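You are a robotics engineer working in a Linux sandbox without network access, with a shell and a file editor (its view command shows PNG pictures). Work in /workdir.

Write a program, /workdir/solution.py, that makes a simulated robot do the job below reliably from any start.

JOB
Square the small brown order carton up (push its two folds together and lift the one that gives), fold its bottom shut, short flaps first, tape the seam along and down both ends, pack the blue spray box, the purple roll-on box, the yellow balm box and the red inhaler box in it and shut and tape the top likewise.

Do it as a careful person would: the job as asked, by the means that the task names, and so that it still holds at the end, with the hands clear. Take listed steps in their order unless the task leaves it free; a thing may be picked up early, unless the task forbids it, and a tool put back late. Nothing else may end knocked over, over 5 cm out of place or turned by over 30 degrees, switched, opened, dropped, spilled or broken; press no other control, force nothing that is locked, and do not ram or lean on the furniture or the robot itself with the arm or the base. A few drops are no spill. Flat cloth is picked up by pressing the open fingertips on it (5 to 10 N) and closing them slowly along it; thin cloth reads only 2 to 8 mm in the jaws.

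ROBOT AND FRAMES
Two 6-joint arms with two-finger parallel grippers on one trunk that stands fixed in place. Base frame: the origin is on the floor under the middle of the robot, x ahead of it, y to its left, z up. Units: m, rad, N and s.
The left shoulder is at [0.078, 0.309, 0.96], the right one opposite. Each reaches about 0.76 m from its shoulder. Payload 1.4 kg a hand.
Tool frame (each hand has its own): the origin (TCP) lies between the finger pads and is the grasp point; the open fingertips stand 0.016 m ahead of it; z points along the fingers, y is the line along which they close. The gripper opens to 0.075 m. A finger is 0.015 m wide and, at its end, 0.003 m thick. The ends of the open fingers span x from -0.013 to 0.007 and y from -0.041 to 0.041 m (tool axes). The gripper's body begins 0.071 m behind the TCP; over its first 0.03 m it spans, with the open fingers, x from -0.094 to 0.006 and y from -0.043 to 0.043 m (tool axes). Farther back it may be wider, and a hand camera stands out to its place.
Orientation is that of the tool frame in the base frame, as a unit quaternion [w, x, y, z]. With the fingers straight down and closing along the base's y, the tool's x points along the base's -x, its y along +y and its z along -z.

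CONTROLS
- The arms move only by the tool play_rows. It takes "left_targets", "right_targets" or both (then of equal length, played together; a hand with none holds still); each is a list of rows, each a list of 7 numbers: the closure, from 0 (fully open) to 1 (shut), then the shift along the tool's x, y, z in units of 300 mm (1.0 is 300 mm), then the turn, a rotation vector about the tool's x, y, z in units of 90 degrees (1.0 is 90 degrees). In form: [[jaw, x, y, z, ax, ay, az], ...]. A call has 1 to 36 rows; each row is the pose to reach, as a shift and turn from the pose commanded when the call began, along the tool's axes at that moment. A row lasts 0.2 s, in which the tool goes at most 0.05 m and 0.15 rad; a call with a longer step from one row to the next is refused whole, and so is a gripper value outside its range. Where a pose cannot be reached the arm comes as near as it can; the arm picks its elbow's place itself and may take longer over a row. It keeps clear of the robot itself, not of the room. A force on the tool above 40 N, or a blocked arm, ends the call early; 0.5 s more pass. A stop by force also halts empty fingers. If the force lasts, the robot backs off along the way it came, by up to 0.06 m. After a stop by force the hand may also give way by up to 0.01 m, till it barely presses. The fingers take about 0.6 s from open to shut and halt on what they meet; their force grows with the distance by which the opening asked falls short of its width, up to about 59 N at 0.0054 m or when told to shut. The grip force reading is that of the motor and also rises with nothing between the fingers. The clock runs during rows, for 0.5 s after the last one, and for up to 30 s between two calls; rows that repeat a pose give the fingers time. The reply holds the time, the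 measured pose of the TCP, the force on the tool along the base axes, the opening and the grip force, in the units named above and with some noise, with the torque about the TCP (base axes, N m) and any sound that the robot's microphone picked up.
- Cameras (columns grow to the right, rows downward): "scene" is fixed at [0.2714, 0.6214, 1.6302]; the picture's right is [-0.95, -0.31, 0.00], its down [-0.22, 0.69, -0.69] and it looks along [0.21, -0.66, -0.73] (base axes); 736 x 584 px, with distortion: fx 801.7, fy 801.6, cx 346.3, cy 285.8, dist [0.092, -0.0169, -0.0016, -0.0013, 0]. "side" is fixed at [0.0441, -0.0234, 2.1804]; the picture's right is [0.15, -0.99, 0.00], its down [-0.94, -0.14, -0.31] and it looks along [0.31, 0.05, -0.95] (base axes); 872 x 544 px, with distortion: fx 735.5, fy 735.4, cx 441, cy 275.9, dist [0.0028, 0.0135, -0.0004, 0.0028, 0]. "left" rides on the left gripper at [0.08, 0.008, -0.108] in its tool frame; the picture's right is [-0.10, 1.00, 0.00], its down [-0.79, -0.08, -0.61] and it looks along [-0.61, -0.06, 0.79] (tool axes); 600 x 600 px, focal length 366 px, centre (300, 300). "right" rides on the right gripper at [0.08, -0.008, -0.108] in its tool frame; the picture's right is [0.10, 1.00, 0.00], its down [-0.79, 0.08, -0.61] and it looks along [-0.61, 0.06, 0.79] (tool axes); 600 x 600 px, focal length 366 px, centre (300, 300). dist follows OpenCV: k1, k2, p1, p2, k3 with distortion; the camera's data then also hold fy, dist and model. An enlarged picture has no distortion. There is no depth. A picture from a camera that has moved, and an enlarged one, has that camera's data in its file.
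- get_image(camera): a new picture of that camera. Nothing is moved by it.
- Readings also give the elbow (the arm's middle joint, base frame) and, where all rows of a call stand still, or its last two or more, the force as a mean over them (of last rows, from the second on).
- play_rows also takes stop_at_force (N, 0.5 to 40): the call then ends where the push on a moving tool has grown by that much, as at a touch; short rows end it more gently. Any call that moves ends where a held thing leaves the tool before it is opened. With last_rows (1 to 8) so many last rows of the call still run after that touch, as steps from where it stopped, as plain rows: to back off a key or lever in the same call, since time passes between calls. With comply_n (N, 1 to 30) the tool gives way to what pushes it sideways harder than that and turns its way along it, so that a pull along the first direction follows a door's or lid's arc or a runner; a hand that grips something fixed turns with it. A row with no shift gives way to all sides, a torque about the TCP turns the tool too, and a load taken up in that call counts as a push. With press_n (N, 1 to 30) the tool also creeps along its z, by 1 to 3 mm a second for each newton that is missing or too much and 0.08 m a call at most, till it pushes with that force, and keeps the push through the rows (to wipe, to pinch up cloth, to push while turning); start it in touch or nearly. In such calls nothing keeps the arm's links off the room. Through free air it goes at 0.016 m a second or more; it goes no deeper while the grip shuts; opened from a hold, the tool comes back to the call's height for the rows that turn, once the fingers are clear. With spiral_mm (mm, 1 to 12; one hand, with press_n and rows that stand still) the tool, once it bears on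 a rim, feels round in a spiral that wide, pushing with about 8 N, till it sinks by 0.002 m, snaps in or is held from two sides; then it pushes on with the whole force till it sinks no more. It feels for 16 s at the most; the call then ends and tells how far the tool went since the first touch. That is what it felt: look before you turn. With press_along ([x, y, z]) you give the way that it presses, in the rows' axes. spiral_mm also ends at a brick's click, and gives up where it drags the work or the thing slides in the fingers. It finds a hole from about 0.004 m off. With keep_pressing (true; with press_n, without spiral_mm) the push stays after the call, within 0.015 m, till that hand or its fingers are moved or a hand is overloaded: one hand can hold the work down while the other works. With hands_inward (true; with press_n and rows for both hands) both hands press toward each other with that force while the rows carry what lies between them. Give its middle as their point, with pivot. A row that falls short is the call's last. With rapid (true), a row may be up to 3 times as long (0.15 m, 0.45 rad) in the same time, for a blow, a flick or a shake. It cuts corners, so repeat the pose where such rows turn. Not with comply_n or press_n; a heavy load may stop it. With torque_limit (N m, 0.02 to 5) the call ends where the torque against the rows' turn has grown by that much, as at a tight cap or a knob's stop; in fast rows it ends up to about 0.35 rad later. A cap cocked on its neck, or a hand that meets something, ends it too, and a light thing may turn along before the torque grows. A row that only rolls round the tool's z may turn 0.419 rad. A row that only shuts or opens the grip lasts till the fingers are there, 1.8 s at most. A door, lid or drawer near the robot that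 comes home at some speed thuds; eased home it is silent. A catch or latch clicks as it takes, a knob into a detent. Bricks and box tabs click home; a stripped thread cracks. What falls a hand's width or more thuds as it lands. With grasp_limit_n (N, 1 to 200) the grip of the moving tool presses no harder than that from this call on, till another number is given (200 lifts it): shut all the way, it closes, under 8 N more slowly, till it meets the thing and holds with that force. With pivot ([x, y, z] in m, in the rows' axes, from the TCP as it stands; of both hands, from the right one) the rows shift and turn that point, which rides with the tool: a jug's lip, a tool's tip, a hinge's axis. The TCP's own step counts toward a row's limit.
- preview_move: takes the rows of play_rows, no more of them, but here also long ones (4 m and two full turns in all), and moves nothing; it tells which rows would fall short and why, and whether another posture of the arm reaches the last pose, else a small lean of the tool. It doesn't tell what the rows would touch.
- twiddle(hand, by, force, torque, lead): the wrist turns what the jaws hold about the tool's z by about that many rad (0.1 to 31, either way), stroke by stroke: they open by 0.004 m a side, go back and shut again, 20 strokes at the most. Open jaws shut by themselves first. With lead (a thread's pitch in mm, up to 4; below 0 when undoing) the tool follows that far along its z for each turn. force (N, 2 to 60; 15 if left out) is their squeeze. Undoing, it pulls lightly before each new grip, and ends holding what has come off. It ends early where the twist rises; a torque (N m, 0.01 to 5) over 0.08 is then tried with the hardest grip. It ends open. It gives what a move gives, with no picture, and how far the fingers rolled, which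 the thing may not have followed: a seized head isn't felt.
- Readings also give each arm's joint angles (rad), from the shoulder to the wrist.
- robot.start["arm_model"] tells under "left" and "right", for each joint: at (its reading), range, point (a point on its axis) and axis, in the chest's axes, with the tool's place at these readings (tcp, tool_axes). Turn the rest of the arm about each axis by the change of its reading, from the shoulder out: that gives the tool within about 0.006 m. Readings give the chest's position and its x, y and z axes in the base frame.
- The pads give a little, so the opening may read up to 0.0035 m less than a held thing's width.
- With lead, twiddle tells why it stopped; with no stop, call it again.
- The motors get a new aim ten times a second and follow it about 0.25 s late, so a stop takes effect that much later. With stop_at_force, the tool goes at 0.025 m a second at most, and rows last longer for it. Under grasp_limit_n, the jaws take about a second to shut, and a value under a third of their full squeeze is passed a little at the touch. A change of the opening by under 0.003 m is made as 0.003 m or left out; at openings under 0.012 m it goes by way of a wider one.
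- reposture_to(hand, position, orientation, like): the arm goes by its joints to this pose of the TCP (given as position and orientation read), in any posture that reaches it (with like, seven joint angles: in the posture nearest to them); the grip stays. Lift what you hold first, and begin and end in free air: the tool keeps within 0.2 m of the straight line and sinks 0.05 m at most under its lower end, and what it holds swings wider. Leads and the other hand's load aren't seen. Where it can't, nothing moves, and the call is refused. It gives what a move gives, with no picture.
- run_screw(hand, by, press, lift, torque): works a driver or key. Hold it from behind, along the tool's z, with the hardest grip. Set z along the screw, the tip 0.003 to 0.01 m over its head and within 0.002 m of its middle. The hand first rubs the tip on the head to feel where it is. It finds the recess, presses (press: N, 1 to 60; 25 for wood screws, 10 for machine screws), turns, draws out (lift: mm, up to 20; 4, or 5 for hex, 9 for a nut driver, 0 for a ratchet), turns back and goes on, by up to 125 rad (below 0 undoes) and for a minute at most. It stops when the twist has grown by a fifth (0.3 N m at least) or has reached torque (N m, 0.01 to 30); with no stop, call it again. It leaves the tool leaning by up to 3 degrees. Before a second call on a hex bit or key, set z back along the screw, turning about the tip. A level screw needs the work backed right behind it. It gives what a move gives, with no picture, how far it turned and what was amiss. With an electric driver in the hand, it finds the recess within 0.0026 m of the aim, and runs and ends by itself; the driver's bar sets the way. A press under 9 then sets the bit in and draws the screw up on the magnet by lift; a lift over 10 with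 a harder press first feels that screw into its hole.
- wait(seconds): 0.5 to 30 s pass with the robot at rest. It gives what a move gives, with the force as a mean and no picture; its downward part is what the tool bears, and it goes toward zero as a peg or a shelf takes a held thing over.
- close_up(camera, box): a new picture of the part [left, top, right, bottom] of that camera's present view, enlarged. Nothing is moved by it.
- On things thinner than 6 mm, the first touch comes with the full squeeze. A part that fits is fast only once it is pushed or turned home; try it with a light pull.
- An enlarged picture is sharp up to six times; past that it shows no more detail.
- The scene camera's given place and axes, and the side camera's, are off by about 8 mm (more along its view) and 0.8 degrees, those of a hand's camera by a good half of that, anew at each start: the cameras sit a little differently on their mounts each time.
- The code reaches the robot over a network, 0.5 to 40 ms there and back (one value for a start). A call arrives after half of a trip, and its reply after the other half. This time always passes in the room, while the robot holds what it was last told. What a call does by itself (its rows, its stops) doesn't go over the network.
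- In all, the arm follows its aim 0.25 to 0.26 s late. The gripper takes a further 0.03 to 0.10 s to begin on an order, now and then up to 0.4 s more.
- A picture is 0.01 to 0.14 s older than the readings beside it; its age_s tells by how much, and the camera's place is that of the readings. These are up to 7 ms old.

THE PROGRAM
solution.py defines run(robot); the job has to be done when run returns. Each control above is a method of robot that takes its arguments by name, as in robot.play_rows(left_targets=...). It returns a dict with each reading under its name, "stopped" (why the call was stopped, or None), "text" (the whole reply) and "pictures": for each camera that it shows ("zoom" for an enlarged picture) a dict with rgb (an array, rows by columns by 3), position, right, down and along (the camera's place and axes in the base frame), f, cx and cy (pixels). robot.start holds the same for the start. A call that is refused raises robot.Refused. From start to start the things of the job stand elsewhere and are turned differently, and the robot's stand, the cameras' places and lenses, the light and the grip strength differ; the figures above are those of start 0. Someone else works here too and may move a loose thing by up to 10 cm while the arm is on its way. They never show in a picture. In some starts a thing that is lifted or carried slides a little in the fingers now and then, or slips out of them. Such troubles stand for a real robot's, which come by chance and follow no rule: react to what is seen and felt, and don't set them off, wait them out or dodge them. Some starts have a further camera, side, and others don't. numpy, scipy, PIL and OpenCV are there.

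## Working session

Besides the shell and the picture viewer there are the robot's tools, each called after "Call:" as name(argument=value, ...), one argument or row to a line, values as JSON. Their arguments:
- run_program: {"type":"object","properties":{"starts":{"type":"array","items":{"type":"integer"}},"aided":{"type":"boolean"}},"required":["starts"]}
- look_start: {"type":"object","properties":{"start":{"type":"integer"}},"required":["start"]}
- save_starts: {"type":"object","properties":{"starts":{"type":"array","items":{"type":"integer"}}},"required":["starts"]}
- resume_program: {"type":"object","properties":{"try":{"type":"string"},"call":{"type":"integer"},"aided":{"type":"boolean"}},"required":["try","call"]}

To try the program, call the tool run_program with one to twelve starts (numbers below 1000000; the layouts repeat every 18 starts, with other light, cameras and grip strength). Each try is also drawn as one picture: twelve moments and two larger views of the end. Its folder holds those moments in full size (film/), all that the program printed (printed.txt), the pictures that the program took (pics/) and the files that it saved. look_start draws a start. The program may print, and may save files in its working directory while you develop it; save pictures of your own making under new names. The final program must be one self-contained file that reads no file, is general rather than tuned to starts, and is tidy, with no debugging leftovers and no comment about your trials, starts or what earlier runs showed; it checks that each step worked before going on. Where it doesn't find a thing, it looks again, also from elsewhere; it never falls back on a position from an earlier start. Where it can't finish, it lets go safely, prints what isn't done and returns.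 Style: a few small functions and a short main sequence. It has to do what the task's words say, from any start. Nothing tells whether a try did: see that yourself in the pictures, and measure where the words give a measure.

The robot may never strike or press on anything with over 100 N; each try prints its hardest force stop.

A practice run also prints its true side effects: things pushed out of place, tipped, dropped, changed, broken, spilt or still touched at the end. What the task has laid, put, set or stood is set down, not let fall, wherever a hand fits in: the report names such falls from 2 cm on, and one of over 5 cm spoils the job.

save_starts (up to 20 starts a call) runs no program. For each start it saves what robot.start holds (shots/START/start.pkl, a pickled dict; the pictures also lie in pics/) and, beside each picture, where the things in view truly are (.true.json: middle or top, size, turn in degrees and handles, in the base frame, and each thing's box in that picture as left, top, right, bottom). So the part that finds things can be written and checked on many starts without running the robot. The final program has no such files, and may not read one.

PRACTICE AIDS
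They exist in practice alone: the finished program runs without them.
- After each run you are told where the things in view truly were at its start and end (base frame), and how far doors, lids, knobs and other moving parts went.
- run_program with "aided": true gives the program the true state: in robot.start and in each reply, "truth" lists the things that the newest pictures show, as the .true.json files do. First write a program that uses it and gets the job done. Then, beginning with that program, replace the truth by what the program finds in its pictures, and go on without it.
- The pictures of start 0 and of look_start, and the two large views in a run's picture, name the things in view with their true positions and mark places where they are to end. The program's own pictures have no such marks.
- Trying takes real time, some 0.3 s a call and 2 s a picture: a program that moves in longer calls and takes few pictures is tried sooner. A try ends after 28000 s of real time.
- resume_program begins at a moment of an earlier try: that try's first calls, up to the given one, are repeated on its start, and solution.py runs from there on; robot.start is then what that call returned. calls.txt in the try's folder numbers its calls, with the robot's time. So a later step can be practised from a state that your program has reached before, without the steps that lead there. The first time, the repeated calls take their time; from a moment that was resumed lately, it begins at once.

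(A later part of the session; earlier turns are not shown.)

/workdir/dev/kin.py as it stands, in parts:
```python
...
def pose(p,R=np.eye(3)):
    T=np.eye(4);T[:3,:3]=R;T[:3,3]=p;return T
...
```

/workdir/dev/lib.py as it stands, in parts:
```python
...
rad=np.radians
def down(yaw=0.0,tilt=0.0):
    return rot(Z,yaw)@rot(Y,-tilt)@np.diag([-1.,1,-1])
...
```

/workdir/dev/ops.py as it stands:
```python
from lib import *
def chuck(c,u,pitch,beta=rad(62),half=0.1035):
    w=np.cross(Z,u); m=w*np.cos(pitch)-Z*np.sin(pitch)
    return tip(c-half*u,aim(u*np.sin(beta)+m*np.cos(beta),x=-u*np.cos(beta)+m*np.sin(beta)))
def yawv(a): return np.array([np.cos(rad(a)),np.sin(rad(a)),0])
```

Call:
resume_program(
  try="026_start3",
  call=130,
  aided=true,
)

```text
start 3: the program crashed; ended at 550 s after 11 calls; force stops 0; side effects: order carton right is still touched; order carton back is still touched; picture: runs/028_start3/film.png
truly, at the start (base frame, m): small brown order carton middle [0.395, -0.147, 0.742], turned -108.0 degrees; blue spray box middle [0.285, 0.301, 0.757], turned 43.0 degrees; small brown order carton inside top [0.35, -0.133, 0.818], turned -108.0 degrees; purple roll-on box middle [0.448, 0.285, 0.757], turned -118.0 degrees; yellow balm box middle [0.401, 0.141, 0.757], turned 2.0 degrees; red inhaler box middle [0.385, 0.06, 0.781], turned 4.0 degrees; small brown order carton left bottom flap middle [0.319, -0.097, 0.748], turned to 0.0 degrees (shut 90.0, open 0.0); small brown order carton front bottom flap middle [0.308, -0.12, 0.742], turned to 0.0 degrees (shut 90.0, open 0.0); small brown order carton left wall middle [0.403, -0.124, 0.748], turned to 2.0 degrees (shut 90.0, open 0.0); small brown order carton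 back bottom flap middle [0.262, -0.262, 0.751], turned to 0.0 degrees (shut 90.0, open 0.0); small brown order carton right bottom flap middle [0.258, -0.287, 0.744], turned to -0.0 degrees (shut 90.0, open 0.0); small brown order carton back wall middle [0.349, -0.29, 0.751], turned to 178.0 degrees (shut 90.0, open 0.0); small brown order carton left top flap middle [0.486, -0.15, 0.748], turned to 0.0 degrees (shut 90.0, open 0.0); small brown order carton front top flap middle [0.482, -0.175, 0.742], turned to 0.0 degrees (shut 90.0, open 0.0); small brown order carton right wall middle [0.342, -0.314, 0.744], turned to 2.0 degrees (shut 90.0, open 0.0); carton leaflet middle [0.638, 0.12, 0.873], turned -90.0 degrees
truly, at the end (base frame, m): small brown order carton middle [0.366, -0.14, 0.775], turned -100.0 degrees; blue spray box middle [0.285, 0.301, 0.757], turned 43.0 degrees; small brown order carton inside top [0.324, -0.107, 0.847], turned -100.0 degrees; purple roll-on box middle [0.448, 0.285, 0.757], turned -118.0 degrees; yellow balm box middle [0.401, 0.141, 0.757], turned 2.0 degrees; red inhaler box middle [0.442, 0.303, 0.816], turned 50.0 degrees; small brown order carton right wall middle [0.348, -0.239, 0.884], turned to 67.2 degrees (shut 90.0, open 0.0); small brown order carton right bottom flap middle [0.262, -0.223, 0.884], turned to -0.0 degrees (shut 90.0, open 0.0); small brown order carton back wall middle [0.364, -0.148, 0.928], turned to 112.8 degrees (shut 90.0, open 0.0); small brown order carton right top flap middle [0.434, -0.254, 0.884], turned to 0.0 degrees (shut 90.0, open 0.0); small brown order carton left wall middle [0.382, -0.049, 0.818], turned to 67.2 degrees (shut 90.0, open 0.0); small brown order carton back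 top flap middle [0.454, -0.164, 0.929], turned to -1.2 degrees (shut 90.0, open 0.0); small brown order carton left top flap middle [0.468, -0.066, 0.818], turned to 1.4 degrees (shut 90.0, open 0.0); small brown order carton back bottom flap middle [0.274, -0.132, 0.928], turned to 0.2 degrees (shut 90.0, open 0.0); small brown order carton left bottom flap middle [0.296, -0.034, 0.818], turned to 1.1 degrees (shut 90.0, open 0.0); small brown order carton front top flap middle [0.456, -0.156, 0.775], turned to 0.2 degrees (shut 90.0, open 0.0)
truly, parts that move: small brown order carton left bottom flap turns from 90 (shut) to 0 (open) degrees: 0 at the start, 0 to 1.1 on the way, 1.1 at the end; small brown order carton front bottom flap turns from 90 (shut) to 0 (open) degrees: 0 at the start, 0 to 0.3 on the way, 0.2 at the end; small brown order carton left wall turns from 90 (shut) to 0 (open) degrees: 2 at the start, 2 to 92.7 on the way, 67.2 at the end; small brown order carton back bottom flap turns from 90 (shut) to 0 (open) degrees: 0 at the start, 0 to 0.2 on the way, 0.2 at the end; small brown order carton right bottom flap turns from 90 (shut) to 0 (open) degrees: -0 at the start, -0 to -0 on the way, -0 at the end; small brown order carton back wall turns from 90 (shut) to 0 (open) degrees: 178 at the start, 87.3 to 178 on the way, 112.8 at the end; small brown order carton left top flap turns from 90 (shut) to 0 (open) degrees: 0 at the start, 0 to 2.5 on the way, 1.4 at the end; small brown order carton front top flap turns from 90 (shut) to 0 (open) degrees: 0 at the start, 0 to 0.2 on the way, 0.2 at the end
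  T  [0.413, -0.142, 0.742] -103.0 0 lw92 rw92
134 pre l e[-1 -1 1][ 0 0 -1] F[-3 2 4] op75.1 | r e[-2 1 0][0 0 0] F[ 5 -4 -2] op0.0
  T  [0.413, -0.142, 0.742] -103.0 0 lw92 rw92
136 grip l e[12 17 -7][2 1 4] F[-4 9 3] op75.1 | r e[ -2 -14 -6][-3 1 -1] F[ 1 -8 -1] op0.0
  T  [0.412, -0.139, 0.742] -104.0 0 lw93 rw93
138 up l e[5 2 1][-0 -1 1] F[ 5 -2 -2] op75.1 | r e[ 3 -4 -2][-2 -0 -1] F[ 1 1 -4] op0.0
  T  [0.37, -0.139, 0.785] -103.0 26 lw54 rw54
140 turn l e[ 6 -1 5][-0 -2 1] F[-8 4 1] op75.1 | r e[ 2 -4 -1][-1 -0 -1] F[ 1 1 -4] op0.0
  T  [0.366, -0.14, 0.775] -100.0 20 lw67 rw67
Traceback (most recent call last):
  File "solution.py", line 14, in run
    b.play({'left':[L(c1,p,-0.015) for p in np.linspace(p0,p1,16)]}); b.show('turn'); b.pic('side',f'c{p1}'); b.state()
    ~~~~~~^^^^^^^^^^^^^^^^^^^^^^^^^^^^^^^^^^^^^^^^^^^^^^^^^^^^^^^^^^
  File "/workdir/dev/lib.py", line 70, in play
    if worst[h][0]<-0.02: raise RuntimeError(f'reach {h} {worst[h]}')
                          ^^^^^^^^^^^^^^^^^^^^^^^^^^^^^^^^^^^^^^^^^^^
RuntimeError: reach left (np.float64(-0.22423352268296903), array([ 0.5216,  1.3711,  0.2402,  1.7601,  0.3479, -0.9672]))
```

```bash
cd /workdir; ls; ls runs | tail -5; ls runs/028_start3; cat solution.py
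```

```text
dev
pics
runs
shots
solution.py
start0
tools
v
024_start3
025_start3
026_start3
027_start3
028_start3
calls.txt
film
film.png
my_a.pkl
my_a.png
my_b.pkl
my_b.png
my_c90.pkl
my_c90.png
pics
printed.txt
solution.py
import sys; sys.path.insert(0,'/workdir/dev')
from ops import *
def run(robot):
    b=Bot(robot); b.restore('026_start3','y')
    c=np.array([0.414,-0.139,0.819]); u=yawv(-104); w=np.cross(Z,u)
    RR=rot(w,rad(45))@down(rad(-14),rad(15))
    L=lambda c,p,o: chuck(c,u,rad(p),half=0.1035+o); R=lambda c,o: tip(c+(0.1035+o)*u,RR)
    b.go(left=[shift(b.want['left'],0.03*Z),shift(b.want['left'],0.05*Z-0.025*w),shift(b.want['left'],0.10*Z-0.025*w),shift(b.want['left'],0.10*Z-0.03*w-0.17*u)],v=0.015); b.pic('side'); b.state()
    b.go(left=L(c,45,0.04),right=R(c,0.04),jl=0); b.go(left=L(c,45,0.01),right=R(c,0.01),v=0.01); b.show('pre'); b.pic('side'); b.state()
    b.go(left=L(c,45,-0.015),right=R(c,-0.015),v=0.005); b.show('grip'); b.pic('side','a'); b.state()
    c1=c+0.085*Z-0.04*w+0.03*u
    b.go(left=L(c1,45,-0.015),right=R(c1,-0.015),v=0.008); b.show('up'); b.pic('side','b'); b.state()
    for p0,p1 in ((45,90),(90,135)):
        b.play({'left':[L(c1,p,-0.015) for p in np.linspace(p0,p1,16)]}); b.show('turn'); b.pic('side',f'c{p1}'); b.state()
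    c2=c1.copy(); c2[2]=0.867
    b.go(left=L(c2,135,-0.015),right=R(c2,-0.015),v=0.005); b.show('down'); b.pic('side'); b.state()
    b.go(left=L(c2,135,0.04),right=R(c2,0.04),v=0.006); b.show('off'); b.pic('side','d'); b.state(); print(b.now)
    b.dump('y')
```

```bash
cd /workdir; cat dev/kin.py dev/lib.py dev/ops.py dev/gun.py dev/vis.py; cat tools/sheet.py
```

```text
import numpy as np
from scipy.spatial.transform import Rotation as Rot
X,Y,Z=np.eye(3)
def rot(axis,a): return Rot.from_rotvec(np.asarray(axis,float)/np.linalg.norm(axis)*a).as_matrix()
def unit(v): v=np.asarray(v,float); return v/np.linalg.norm(v)
def pose(p,R=np.eye(3)):
    T=np.eye(4);T[:3,:3]=R;T[:3,3]=p;return T
def inv(T): return pose(-T[:3,:3].T@T[:3,3],T[:3,:3].T)
def rv(R): return Rot.from_matrix(R).as_rotvec()
def q2R(q): return Rot.from_quat([q[1],q[2],q[3],q[0]]).as_matrix()
def R2q(R):
    x,y,z,w=Rot.from_matrix(R).as_quat(); return [float(w),float(x),float(y),float(z)]
def aim(z,x=None,y=None):
    z=unit(z)
    if y is None: y=np.cross(z,x)
    y=unit(y-z*(np.asarray(y)@z)); return np.column_stack([np.cross(y,z),y,z])
R0=np.array([[0,0,1],[0,1,0],[-1,0,0]],float)
SG={'left':-1,'right':1}
LO=np.array([-2.58309,-1.53589,0.03491,-1.53589,0.03491,-2.05949]);HI=np.array([3.01942,2.05949,3.05433,1.53589,3.10669,2.05949])
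def q6(q7): return np.array([q7[0],q7[1],q7[3],q7[4],q7[5],q7[6]])
def q7(q): return [float(v) for v in [q[0],q[1],0,q[2],q[3],q[4],q[5]]]
def fk(h,q,pts=False):
    s=SG[h]; R=rot(Z,s*q[0]); p=np.array([0.06,-0.3*s,0.96])+R@[0.02,0,0]; P=[p]
    R=R@rot(Y,q[1]); p=p+R@[0,0,0.264]; P.append(p)
    R=R@rot(Y,q[2]-np.pi/2); p=p+R@[0.245,0,0.06]; P.append(p)
    R=R@rot(Y,q[3]); p=p+R@[0.0741,0,0]; P.append(p)
    R=R@rot(Z,-s*(q[4]-np.pi/2))@rot(X,s*q[5])@R0
    T=pose(p+R@[0.044,0,0.1662],R)
    return (T,P) if pts else T
def ik(h,T):
    """all solutions with margin (rad; reach margin folded in through the elbow)"""
    s=SG[h]; R=T[:3,:3]; w=T[:3,3]-R@[0.044,0,0.1662]-[0.06,-0.3*s,0.96]
    out=[]
    for flip in (0,):
        az=np.arctan2(w[1],w[0])+flip*np.pi
        M=rot(Z,-az)@R@R0.T
        a=np.arcsin(np.clip(M[1,0],-1,1)); pitch=np.arctan2(-M[2,0],M[0,0]); roll=np.arctan2(-M[1,2],M[1,1])
        r=np.hypot(w[0],w[1])*(1-2*flip)-0.02-0.0741*np.cos(pitch); z=w[2]+0.0741*np.sin(pitch)
        l1,l2=0.264,np.hypot(0.245,0.06); d=np.hypot(r,z)
        c=(d*d-l1*l1-l2*l2)/(2*l1*l2); e=np.arccos(np.clip(c,-1,1))
        q2=np.arctan2(r,z)-np.arctan2(l2*np.sin(e),l1+l2*np.cos(e)); q3=e+np.arctan2(0.06,0.245)
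        q4=(pitch-q2-q3+np.pi/2+np.pi)%(2*np.pi)-np.pi
        q=np.array([s*az,q2,q3,q4,np.pi/2-s*a,s*roll])
        m=min((q-LO).min(),(HI-q).min(),(l1+l2-d)*10)
        out.append((q,m))
    return out[0]
def jac(h,q):
    T=fk(h,q); J=np.zeros((6,6))
    for j in range(6):
        d=np.zeros(6); d[j]=1e-5; U=fk(h,q+d); J[:,j]=np.r_[U[:3,3]-T[:3,3],rv(U[:3,:3]@T[:3,:3].T)]/1e-5
    return J
import numpy as np, pickle, cv2, time, os
from kin import *
from vis import *
np.set_printoptions(precision=4,suppress=True,linewidth=200)
H=('left','right')
DEAD=np.array([0.006,0.020,0.017,0.013,0.013,0.013]); BIAS=np.array([0,-0.002,-0.004,0,0,0]); KP=np.array([80,80,80,10,10,10.])
rad=np.radians
def down(yaw=0.0,tilt=0.0):
    return rot(Z,yaw)@rot(Y,-tilt)@np.diag([-1.,1,-1])
def lerp(A,B,t): return pose(A[:3,3]+(B[:3,3]-A[:3,3])*t,A[:3,:3]@Rot.from_rotvec(rv(A[:3,:3].T@B[:3,:3])*t).as_matrix())
def gap(A,B): return np.linalg.norm(B[:3,3]-A[:3,3]),np.linalg.norm(rv(A[:3,:3].T@B[:3,:3]))
def tip(p,R,off=(0,0,0.016)): return pose(np.asarray(p,float)-R@np.asarray(off,float),R)
def shift(T,d): return pose(T[:3,3]+d,T[:3,:3])
def line(A,Bs,v=0.03,w=0.11):
    out=[]
    if isinstance(Bs,np.ndarray): Bs=[Bs]
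    for B in Bs:
        d,a=gap(A,B); n=int(max(1,np.ceil(d/v-1e-6),np.ceil(a/w-1e-6)))
        out+=[lerp(A,B,(k+1)/n) for k in range(n)]; A=B
    return out
class Bot:
    def __init__(s,robot):
        s.robot=robot; s.r=robot.start; s.n=0
        s.cmd={h:s.at(h) for h in H}; s.want=dict(s.cmd); s.lead={h:np.zeros(6) for h in H}; s.sag={h:np.zeros(6) for h in H}; s.load={h:None for h in H}
        s.jaw={h:float(np.clip(1-s.r[h+'_opening']/0.075,0,1)) if s.r[h+'_gripper_force']<3 else 1.0 for h in H}; s.cams=robot.start.get('pictures'); s.states={}; s.tr={}
    def dump(s,name,**kw):
        pickle.dump(dict(cmd=s.cmd,want=s.want,lead=s.lead,sag=s.sag,jaw=s.jaw,cams=s.cams,n=s.n,load=s.load,tr=s.tr,kw=kw),open(f'st_{name}.pkl','wb')); print('== state',name,'call',s.n)
    def restore(s,run,name):
        d=pickle.load(open(f'/workdir/runs/{run}/st_{name}.pkl','rb')); kw=d.pop('kw'); s.__dict__.update(d); return kw
    def at(s,h): return pose(s.r[h+'_position'],q2R(s.r[h+'_orientation']))
    def q(s,h): return q6(s.r[h+'_joint angles'])
    def F(s,h): return np.array(s.r[h+'_contact_force'])
    def call(s,name,**kw):
        r=getattr(s.robot,name)(**kw); s.n+=1
        if 'left_position' in r: s.r=r
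        return r
    def send(s,cmds,jaws,**kw):
        n=max(len(p) for p in cmds.values())
        for i in range(0,n,36):
            a={}
            for h,p in cmds.items():
                p=(list(p)+[p[-1]]*n)[i:min(n,i+36)]; C=inv(s.cmd[h]); j=jaws.get(h,s.jaw[h]); s.jaw[h]=j
                a[h+'_targets']=[[float(j)]+[float(v) for v in list((C@T)[:3,3]/0.3)+list(rv((C@T)[:3,:3])/(np.pi/2))] for T in p]
                s.cmd[h]=p[-1]
            r=s.call('play_rows',**a,**kw)
            if r['stopped']:
                print('STOP',s.n,r['stopped'])
                for h in cmds: s.cmd[h]=s.want[h]=s.at(h); s.lead[h]=np.zeros(6); s.sag[h]=np.zeros(6)
                return r
            extra=[l for l in r['text'].split('\n') if not l.startswith(('t:','left_','right_','chest','stops so far','left joints allow','right joints allow'))]
            if extra: print('   NOTE',s.n,extra)
            if 'out of reach' in r['text'] and getattr(s,'strict',True): raise RuntimeError('fell short')
        return r
    def bend(s,h,q):
        if s.load[h] is None: return 0
        w,c=s.load[h]; T=fk(h,q); f=np.array([0,0,w]); return jac(h,q).T@np.r_[f,np.cross(T[:3,:3]@c,f)]/KP
    def target(s,h,q): return fk(h,np.clip(q+s.lead[h]+BIAS+s.sag[h]+s.bend(h,q),LO+0.005,HI-0.005))
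    def play(s,paths,jaws={},**kw):
        n=max(len(p) for p in paths.values()); cmds={h:[] for h in paths}; last={h:s.cmd[h] for h in paths}; qp={h:ik(h,s.want[h])[0] for h in paths}; worst={h:(1,0) for h in paths}
        for k in range(n):
            new={}
            for h,p in paths.items():
                T=p[min(k,len(p)-1)]; q,m=ik(h,T); s.want[h]=T
                if m<worst[h][0]: worst[h]=(m,q)
                s.lead[h]=np.clip(s.lead[h]+4*(q-qp[h]),-DEAD,DEAD); qp[h]=q; new[h]=s.target(h,q)
            m=int(max(max(np.ceil(gap(last[h],new[h])[0]/0.048),np.ceil(gap(last[h],new[h])[1]/0.145),1) for h in paths))
            for h in paths: cmds[h]+=[lerp(last[h],new[h],(i+1)/m) for i in range(m)]
            last=new
        for h in paths:
            if worst[h][0]<-0.02: raise RuntimeError(f'reach {h} {worst[h]}')
        return s.send(cmds,jaws,**kw)
    def go(s,left=None,right=None,v=0.03,w=0.11,jl=None,jr=None,**kw):
        paths={h:line(s.want[h],B,v,w) for h,B in zip(H,(left,right)) if B is not None}
        jaws={h:j for h,j in zip(H,(jl,jr)) if j is not None}
        for h in jaws:
            if h not in paths: paths[h]=[s.want[h]]
        return s.play(paths,jaws,**kw)
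    def settle(s,hs,n=2):
        for _ in range(n):
            for h in hs:
                e=ik(h,s.want[h])[0]-s.q(h); e[abs(e)<0.0025]=0
                s.lead[h]=np.where(e!=0,np.sign(e)*DEAD,s.lead[h]) if False else s.lead[h]
                rev=(e*s.lead[h]<0)
                s.lead[h]=np.where(rev,np.sign(e)*DEAD*0.8,s.lead[h]); s.sag[h]=s.sag[h]+np.where(rev,0.5,1)*e
            s.play({h:[s.want[h]] for h in hs})
    def jmove(s,left=None,right=None,**kw):
        paths={}
        for h,B in zip(H,(left,right)):
            if B is None: continue
            a=ik(h,s.want[h])[0]; c,m=ik(h,B)
            if m<0: print('  !! jmove reach',h,m,c)
            P=[fk(h,a+(c-a)*t) for t in np.linspace(0,1,21)]; G=np.array([gap(u,v) for u,v in zip(P,P[1:])]).max(0)*20; n=int(max(1,np.ceil(G[0]/0.04),np.ceil(G[1]/0.13)))
            paths[h]=[fk(h,a+(c-a)*(k+1)/n) for k in range(n)]; s.sag[h]=np.zeros(6)
        return s.play(paths,**kw)
    def err(s,h):
        A=s.at(h);C=s.want[h]; return (A[:3,3]-C[:3,3])*1000,np.degrees(rv(A[:3,:3]@C[:3,:3].T))
    def show(s,tag='',hs=H):
        print(s.n,tag,' | '.join('%s e%s%s F%s op%.1f'%(h[0],s.err(h)[0].round(0),s.err(h)[1].round(0),s.F(h).round(0),s.r[h+'_opening']*1000) for h in hs).replace('. ',' ').replace('.]',']').replace('  ',' '))
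    def pic(s,c,name=None):
        r=s.call('get_image',camera=c); s.note(r)
        if name: save(name,r['pictures'][c])
        return r['pictures'][c]
    def note(s,r):
        s.now={t['name'].replace('small brown order ','').replace('carton ',''):t for t in r.get('truth',[])}; s.tr.update(s.now)
    def state(s,tag=''):
        t=s.now; c=t.get('carton',{})
        print('  T',tag,c.get('centre'),c.get('yaw'),c.get('tilt'),' '.join('%s%.0f'%(''.join(w[0] for w in k.split()),v['now']) for k,v in sorted(t.items()) if 'now' in v and abs(v['now'])>2.5 and k not in ('back wall',)))
    def zoom(s,cam,P,half=0.12,name=None):
        pic=s.cams[cam]; P=np.asarray(P)
        u=project(pic,P); h,w=pic['rgb'].shape[:2]; r=half*pic['f']/np.linalg.norm(pic['position']-P)
        r=min(r,h/2-1); rx=min(r*w/h,w/2-1); cx=np.clip(u[0],rx,w-rx); cy=np.clip(u[1],r,h-r)
        res=s.call('close_up',camera=cam,box=[int(cx-rx),int(cy-r),int(cx+rx),int(cy+r)]); z=res['pictures']['zoom']; s.note(res)
        if name: save(name,z)
        return z
def save(name,pic):
    cv2.imwrite(f'my_{name}.png',pic['rgb'][...,::-1]); pickle.dump(pic,open(f'my_{name}.pkl','wb'))
def wrench(b,h):
    """external joint torques beyond the friction band"""
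    e=b.q(h)-ik(h,b.cmd[h])[0]+BIAS
    return KP*e
def touch(b,hs,dirn=-Z,far=0.04,step=0.004,lim=0.007):
    """step along dirn until each hand lags by lim; returns measured poses"""
    done={}; base={h:float((b.want[h][:3,3]-b.at(h)[:3,3])@dirn) for h in hs}
    for k in range(int(far/step)):
        mv={h:shift(b.want[h],dirn*step) for h in hs if h not in done}
        if not mv: break
        b.go(**mv)
        for h in mv:
            lag=float((b.want[h][:3,3]-b.at(h)[:3,3])@dirn)
            if lag>lim+max(0,base[h]): done[h]=b.at(h)
    for h in hs: print('   touch',h,(done[h]@[0,0,0.016,1])[:3] if h in done else None,b.F(h))
    return done
from lib import *
def chuck(c,u,pitch,beta=rad(62),half=0.1035):
    w=np.cross(Z,u); m=w*np.cos(pitch)-Z*np.sin(pitch)
    return tip(c-half*u,aim(u*np.sin(beta)+m*np.cos(beta),x=-u*np.cos(beta)+m*np.sin(beta)))
def yawv(a): return np.array([np.cos(rad(a)),np.sin(rad(a)),0])
from lib import *
ROLLER=np.array([0.1415,-0.0505,0]); 
def gunpose(t): return pose(t['centre'],rot(Z,rad(t['yaw'])))
def gripT(a=-0.06,tilt=20,dz=-0.006): return pose([a,-0.017,dz],down(0,rad(tilt)))
def gun_at(P,n,d,phi):
    """gun pose with roller centre at P; n surface normal, d travel direction; phi contact direction in gun frame"""
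    # gun frame at phi=-90: a=-d, b=n
    c=np.cross(-d,n); R=np.column_stack([-d,n,c])@rot(Z,-rad(phi+90))
    return pose(P-R@ROLLER,R)
import numpy as np, cv2
from kin import *
from scipy.optimize import least_squares
from scipy.ndimage import map_coordinates
def campose(pic): return pose(pic['position'],Rot.from_matrix(np.column_stack([pic['right'],pic['down'],pic['along']])).as_matrix())
def project(pic,P,T=None):
    T=campose(pic) if T is None else T
    c=(np.asarray(P,float)-T[:3,3])@T[:3,:3]; u=c[...,:2]/c[...,2:]
    if 'dist' in pic:
        k1,k2,p1,p2,k3=pic['dist']; x,y=u[...,0],u[...,1]; r=x*x+y*y; g=1+k1*r+k2*r*r+k3*r**3
        u=np.stack([x*g+2*p1*x*y+p2*(r+2*x*x),y*g+p1*(r+2*y*y)+2*p2*x*y],-1)
    return u*[pic['f'],pic.get('fy',pic['f'])]+[pic['cx']-0.5,pic['cy']-0.5]
def rays(pic,uv,T=None):
    T=campose(pic) if T is None else T
    uv=np.asarray(uv,float).reshape(-1,1,2)
    K=np.array([[pic['f'],0,pic['cx']-0.5],[0,pic.get('fy',pic['f']),pic['cy']-0.5],[0,0,1]])
    u=cv2.undistortPoints(uv,K,np.asarray(pic.get('dist',np.zeros(5)),float)).reshape(-1,2)
    return np.c_[u,np.ones(len(u))]@T[:3,:3].T
def onplane(pic,uv,z,T=None):
    T=campose(pic) if T is None else T
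    d=rays(pic,uv,T); return T[:3,3]+d*((z-T[2,3])/d[:,2])[:,None]
def nudge(T,x): return pose(T[:3,3]+x[:3],Rot.from_rotvec(x[3:6]).as_matrix()@T[:3,:3])
def loadpic(base):
    import json
    p={k:(np.array(v) if isinstance(v,list) else v) for k,v in json.load(open(base+'.json')).items()}; p['rgb']=cv2.imread(base+'.png')[...,::-1].copy(); return p
def ortho(pic,O,U,V,ur,vr,res=0.0005,T=None,grid=0.01):
    u=np.arange(ur[0],ur[1],res); v=np.arange(vr[1],vr[0],-res); P=np.asarray(O)+u[None,:,None]*np.asarray(U)+v[:,None,None]*np.asarray(V)
    m=project(pic,P,T).astype(np.float32); im=cv2.remap(pic['rgb'],m[...,0],m[...,1],cv2.INTER_CUBIC)[...,::-1].copy()
    if grid:
        for a in np.arange(np.ceil(ur[0]/grid),ur[1]/grid):
            for c in np.arange(np.ceil(vr[0]/grid),vr[1]/grid):
                cv2.circle(im,(int(round((a*grid-ur[0])/res)),int(round((vr[1]-c*grid)/res))),2 if a%5==0 and c%5==0 else 0,(0,255,255) if a or c else (255,0,0),-1)
    return im
import sys, cv2, numpy as np
def sheet(paths, out, cols=3, w=600, labels=None):
    ims=[]
    for i,p in enumerate(paths):
        im=cv2.imread(p) if isinstance(p,str) else p
        if im is None: im=np.zeros((100,100,3),np.uint8)
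        h=int(im.shape[0]*w/im.shape[1]); im=cv2.resize(im,(w,h),interpolation=cv2.INTER_AREA)
        lab=labels[i] if labels else (p[-28:] if isinstance(p,str) else str(i))
        cv2.putText(im,lab,(3,14),cv2.FONT_HERSHEY_SIMPLEX,0.45,(0,0,0),3); cv2.putText(im,lab,(3,14),cv2.FONT_HERSHEY_SIMPLEX,0.45,(0,255,255),1)
        ims.append(im)
    H=max(i.shape[0] for i in ims)
    rows=(len(ims)+cols-1)//cols
    S=np.zeros((rows*H,cols*w,3),np.uint8)
    for k,im in enumerate(ims):
        r,c=divmod(k,cols); S[r*H:r*H+im.shape[0],c*w:(c+1)*w]=im
    cv2.imwrite(out,S)
if __name__=='__main__':
    sheet(sys.argv[4:],sys.argv[1],int(sys.argv[2]),int(sys.argv[3]))
```

```bash
cd /workdir; cat runs/028_start3/printed.txt | cut -c1-250; python3 tools/sheet.py v/a.png 3 640 runs/028_start3/my_a.png runs/028_start3/my_b.png runs/028_start3/my_c90.png; ls runs/028_start3/film; cat shots/3/pics/000_scene.true.json | head -c 5000
```

```text
  T  [0.413, -0.142, 0.742] -103.0 0 lw92 rw92
134 pre l e[-1 -1 1][ 0 0 -1] F[-3 2 4] op75.1 | r e[-2 1 0][0 0 0] F[ 5 -4 -2] op0.0
  T  [0.413, -0.142, 0.742] -103.0 0 lw92 rw92
136 grip l e[12 17 -7][2 1 4] F[-4 9 3] op75.1 | r e[ -2 -14 -6][-3 1 -1] F[ 1 -8 -1] op0.0
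  T  [0.412, -0.139, 0.742] -104.0 0 lw93 rw93
138 up l e[5 2 1][-0 -1 1] F[ 5 -2 -2] op75.1 | r e[ 3 -4 -2][-2 -0 -1] F[ 1 1 -4] op0.0
  T  [0.37, -0.139, 0.785] -103.0 26 lw54 rw54
140 turn l e[ 6 -1 5][-0 -2 1] F[-8 4 1] op75.1 | r e[ 2 -4 -1][-1 -0 -1] F[ 1 1 -4] op0.0
  T  [0.366, -0.14, 0.775] -100.0 20 lw67 rw67
Traceback (most recent call last):
  File "solution.py", line 14, in run
    b.play({'left':[L(c1,p,-0.015) for p in np.linspace(p0,p1,16)]}); b.show('turn'); b.pic('side',f'c{p1}'); b.state()
    ~~~~~~^^^^^^^^^^^^^^^^^^^^^^^^^^^^^^^^^^^^^^^^^^^^^^^^^^^^^^^^^^
  File "/workdir/dev/lib.py", line 70, in play
    if worst[h][0]<-0.02: raise RuntimeError(f'reach {h} {worst[h]}')
                          ^^^^^^^^^^^^^^^^^^^^^^^^^^^^^^^^^^^^^^^^^^^
RuntimeError: reach left (np.float64(-0.22423352268296903), array([ 0.5216,  1.3711,  0.2402,  1.7601,  0.3479, -0.9672]))
00_533s.png
01_533s.png
02_533s.png
03_533s.png
04_533s.png
05_533s.png
06_550s.png
07_550s.png
08_550s.png
09_550s.png
10_550s.png
11_550s.png
{"time_s": 0.0, "things": [{"name": "small brown order carton", "centre": [0.395, -0.147, 0.742], "size": [0.2, 0.106, 0.004], "yaw": -108.0, "tilt": 0, "foot_top_z": [0.74, 0.743]}, {"name": "blue spray box", "centre": [0.285, 0.301, 0.757], "size": [0.128, 0.035, 0.082], "yaw": 43.0, "tilt": 90, "foot_top_z": [0.74, 0.775], "box": [364, 100, 439, 153]}, {"name": "small brown order carton inside", "top": [0.35, -0.133, 0.818], "size": [0.188, 0.138], "yaw": -108.0}, {"name": "purple roll-on box", "centre": [0.448, 0.285, 0.757], "size": [0.128, 0.035, 0.082], "yaw": -118.0, "tilt": 90, "foot_top_z": [0.74, 0.775], "box": [438, 117, 518, 182]}, {"name": "yellow balm box", "centre": [0.401, 0.141, 0.757], "size": [0.128, 0.035, 0.082], "yaw": 2.0, "tilt":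 90, "foot_top_z": [0.74, 0.775], "box": [396, 166, 472, 227]}, {"name": "red inhaler box", "centre": [0.385, 0.06, 0.781], "size": [0.128, 0.035, 0.082], "yaw": 4.0, "tilt": 0, "foot_top_z": [0.74, 0.822], "box": [373, 187, 452, 248]}, {"name": "small brown order carton left bottom flap", "centre": [0.319, -0.097, 0.748], "handles": [[0.284, -0.111, 0.749]], "moves": "turns", "axis": [-0.3, -0.95, 0.03], "pivot": [0.356, -0.109, 0.748], "now": 0.0, "shut_open": [90.0, 0.0], "box": [298, 249, 386, 326]}, {"name": "small brown order carton front bottom flap", "centre": [0.308, -0.12, 0.742], "handles": [[0.29, -0.08, 0.742]], "moves": "turns", "axis": [0.3, 0.95, 0.0], "pivot": [0.344, -0.131, 0.742], "now": 0.0, "shut_open": [90.0, 0.0], "box": [297, 249, 351, 326]}, {"name": "small brown order carton left wall", "centre": [0.403, -0.124, 0.748], "moves": "turns", "axis": [-0.95, 0.3, 0.0], "pivot": [0.38, -0.195, 0.749], "now": 2.0, "shut_open": [90.0, 0.0], "box": [331, 270, 435, 362]}, {"name": "small brown order carton back bottom flap", "centre": [0.262, -0.262, 0.751], "handles": [[0.224, -0.284, 0.751]], "moves": "turns", "axis": [-0.3, -0.95, 0.0], "pivot": [0.299, -0.274, 0.751], "now": 0.0, "shut_open": [90.0, 0.0], "box": [208, 302, 328, 416]}, {"name": "small brown order carton right bottom flap", "centre": [0.258, -0.287, 0.744], "handles": [[0.237, -0.256, 0.744]], "moves": "turns", "axis": [0.3, 0.95, -0.03], "pivot": [0.295, -0.299, 0.744], "now": -0.0, "shut_open": [90.0, 0.0], "box": [211, 389, 243, 416]}, {"name": "small brown order carton back wall", "centre": [0.349, -0.29, 0.751], "moves": "turns", "axis": [-0.95, 0.3, 0.0], "pivot": [0.319, -0.385, 0.749], "now": 178.0, "shut_open": [90.0, 0.0], "box": [241, 325, 382, 464]}, {"name": "small brown order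 carton left top flap", "centre": [0.486, -0.15, 0.748], "handles": [[0.514, -0.159, 0.748]], "moves": "turns", "axis": [0.3, 0.95, -0.03], "pivot": [0.45, -0.139, 0.748], "now": 0.0, "shut_open": [90.0, 0.0], "box": [381, 301, 472, 390]}, {"name": "small brown order carton front top flap", "centre": [0.482, -0.175, 0.742], "handles": [[0.51, -0.184, 0.742]], "moves": "turns", "axis": [-0.3, -0.95, 0.0], "pivot": [0.446, -0.164, 0.742], "now": 0.0, "shut_open": [90.0, 0.0], "box": [381, 328, 473, 418]}, {"name": "small brown order carton right wall", "centre": [0.342, -0.314, 0.744], "moves": "turns", "axis": [-0.95, 0.3, 0.0], "pivot": [0.365, -0.243, 0.743], "now": 2.0, "shut_open": [90.0, 0.0], "box": [245, 421, 293, 463]}, {"name": "carton leaflet", "centre": [0.638, 0.12, 0.873], "size": [0.42, 0.193, 0.265], "yaw": -90.0, "tilt": 0, "foot_top_z": [0.74, 1.005], "box": [471, 49, 672, 367]}]}
```

View /workdir/runs/028_start3/film.png

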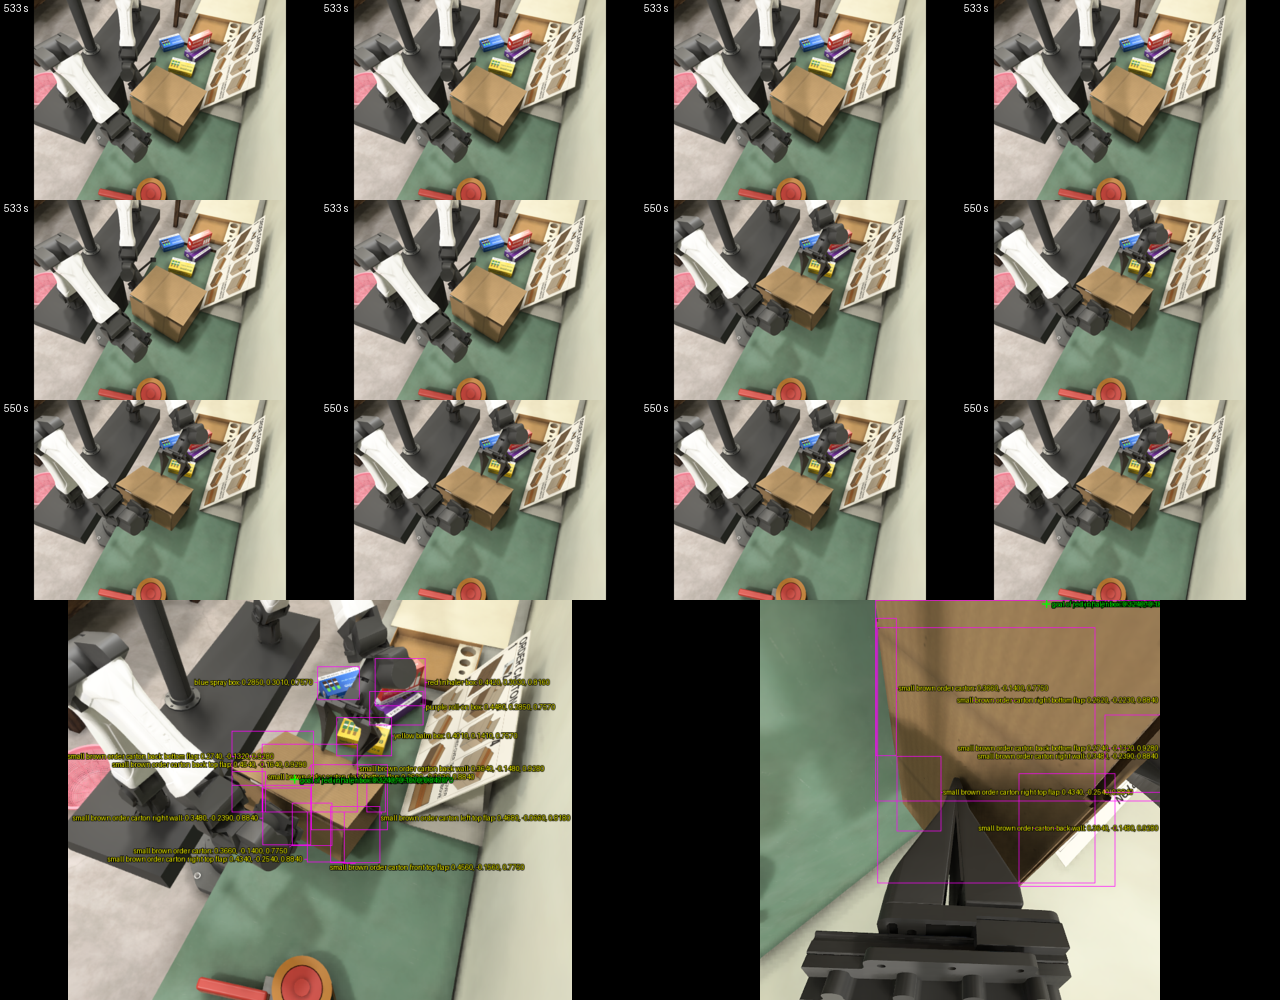

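```bash
cd /workdir; cat > dev/t_reach1.py <<'E'
from ops import *
for pitch in (0,20):
  for psi in (0,-20,-40,-60):
    print('pitch',pitch,'psi',psi)
    w=yawv(psi); z=w*np.cos(rad(pitch))-Z*np.sin(rad(pitch)); u=np.cross(w,Z)
    for x in (0.30,0.35,0.40,0.45):
        row=''
        for y in np.arange(0.1,-0.41,-0.05):
            s=''
            for sg,ch in ((1,'a'),(-1,'b')):
                q,m=ik('left',pose([x,y,0.9],aim(z,x=sg*u)))
                s+=ch if m>0.03 else '.'
            row+=s+' '
        print('  x',x,row)
print('final, tool down: min/max y')
for x in (0.30,0.35,0.40,0.45,0.5):
    row=''
    for y in np.arange(0.1,-0.41,-0.05):
        row+=''.join(c if ik('left',pose([x,y,0.94],down(rad(a))))[1]>0.02 else '.' for a,c in ((0,'a'),(-90,'b'),(90,'c')))+' '
    print(x,row)
E
cd dev; python3 t_reach1.py
```

```text
pitch 0 psi 0
  x 0.3 .. .. .. .b ab ab ab ab a. .. .. 
  x 0.35 .. .. .b .b ab ab ab a. a. .. .. 
  x 0.4 .. .. .b .b ab ab ab a. a. .. .. 
  x 0.45 .. .b .b ab ab ab ab a. a. .. .. 
pitch 0 psi -20
  x 0.3 .. .. .. .. .b ab ab ab ab a. .. 
  x 0.35 .. .. .. .. .b ab ab ab ab a. .. 
  x 0.4 .. .. .. .b .b ab ab ab a. a. .. 
  x 0.45 .. .. .. .b ab ab ab ab a. .. .. 
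pitch 0 psi -40
  x 0.3 .. .. .. .. .. .b ab ab ab ab a. 
  x 0.35 .. .. .. .. .. ab ab ab ab ab a. 
  x 0.4 .. .. .. .. .b ab ab ab ab a. .. 
  x 0.45 .. .. .. .b ab ab ab ab ab a. .. 
pitch 0 psi -60
  x 0.3 .. .. .. .. .. .. ab ab ab ab ab 
  x 0.35 .. .. .. .. .. ab ab ab ab ab ab 
  x 0.4 .. .. .. .. a. ab ab ab ab ab .. 
  x 0.45 .. .. a. a. ab ab ab ab ab ab .. 
pitch 20 psi 0
  x 0.3 .b .b .b .b .b .b .b .. .. .. .. 
  x 0.35 ab .b .b .b .b .b .b .. .. .. .. 
  x 0.4 ab ab ab .b .b .b .b .. .. .. .. 
  x 0.45 ab ab ab ab .b .b .. .. .. .. .. 
pitch 20 psi -20
  x 0.3 .b ab ab ab ab ab ab .b .. .. .. 
  x 0.35 ab ab ab ab ab ab ab ab a. a. .. 
  x 0.4 ab ab ab ab ab ab ab ab a. a. .. 
  x 0.45 ab ab ab ab ab ab ab ab a. .. .. 
pitch 20 psi -40
  x 0.3 .. ab ab ab ab ab ab ab ab ab a. 
  x 0.35 ab ab ab ab ab ab ab ab ab a. a. 
  x 0.4 ab ab ab ab ab ab ab ab ab a. .. 
  x 0.45 ab ab ab ab ab ab ab ab ab a. .. 
pitch 20 psi -60
  x 0.3 a. ab ab ab ab ab ab ab ab ab ab 
  x 0.35 ab ab ab ab ab ab ab ab ab ab a. 
  x 0.4 ab ab ab ab ab ab ab ab ab ab .. 
  x 0.45 ab ab ab ab ab ab ab ab ab .. .. 
final, tool down: min/max y
0.3 ab. ab. ab. ab. ... ... ... ... ... ... ... 
0.35 ab. ab. ab. ... ... ... ... ... ... ... ... 
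0.4 abc ab. ... ... ... ... ... ... ... ... ... 
0.45 .bc ... ... ... ... ... ... ... ... ... ... 
0.5 ... ... ... ... ... ... ... ... ... ... ... 
```

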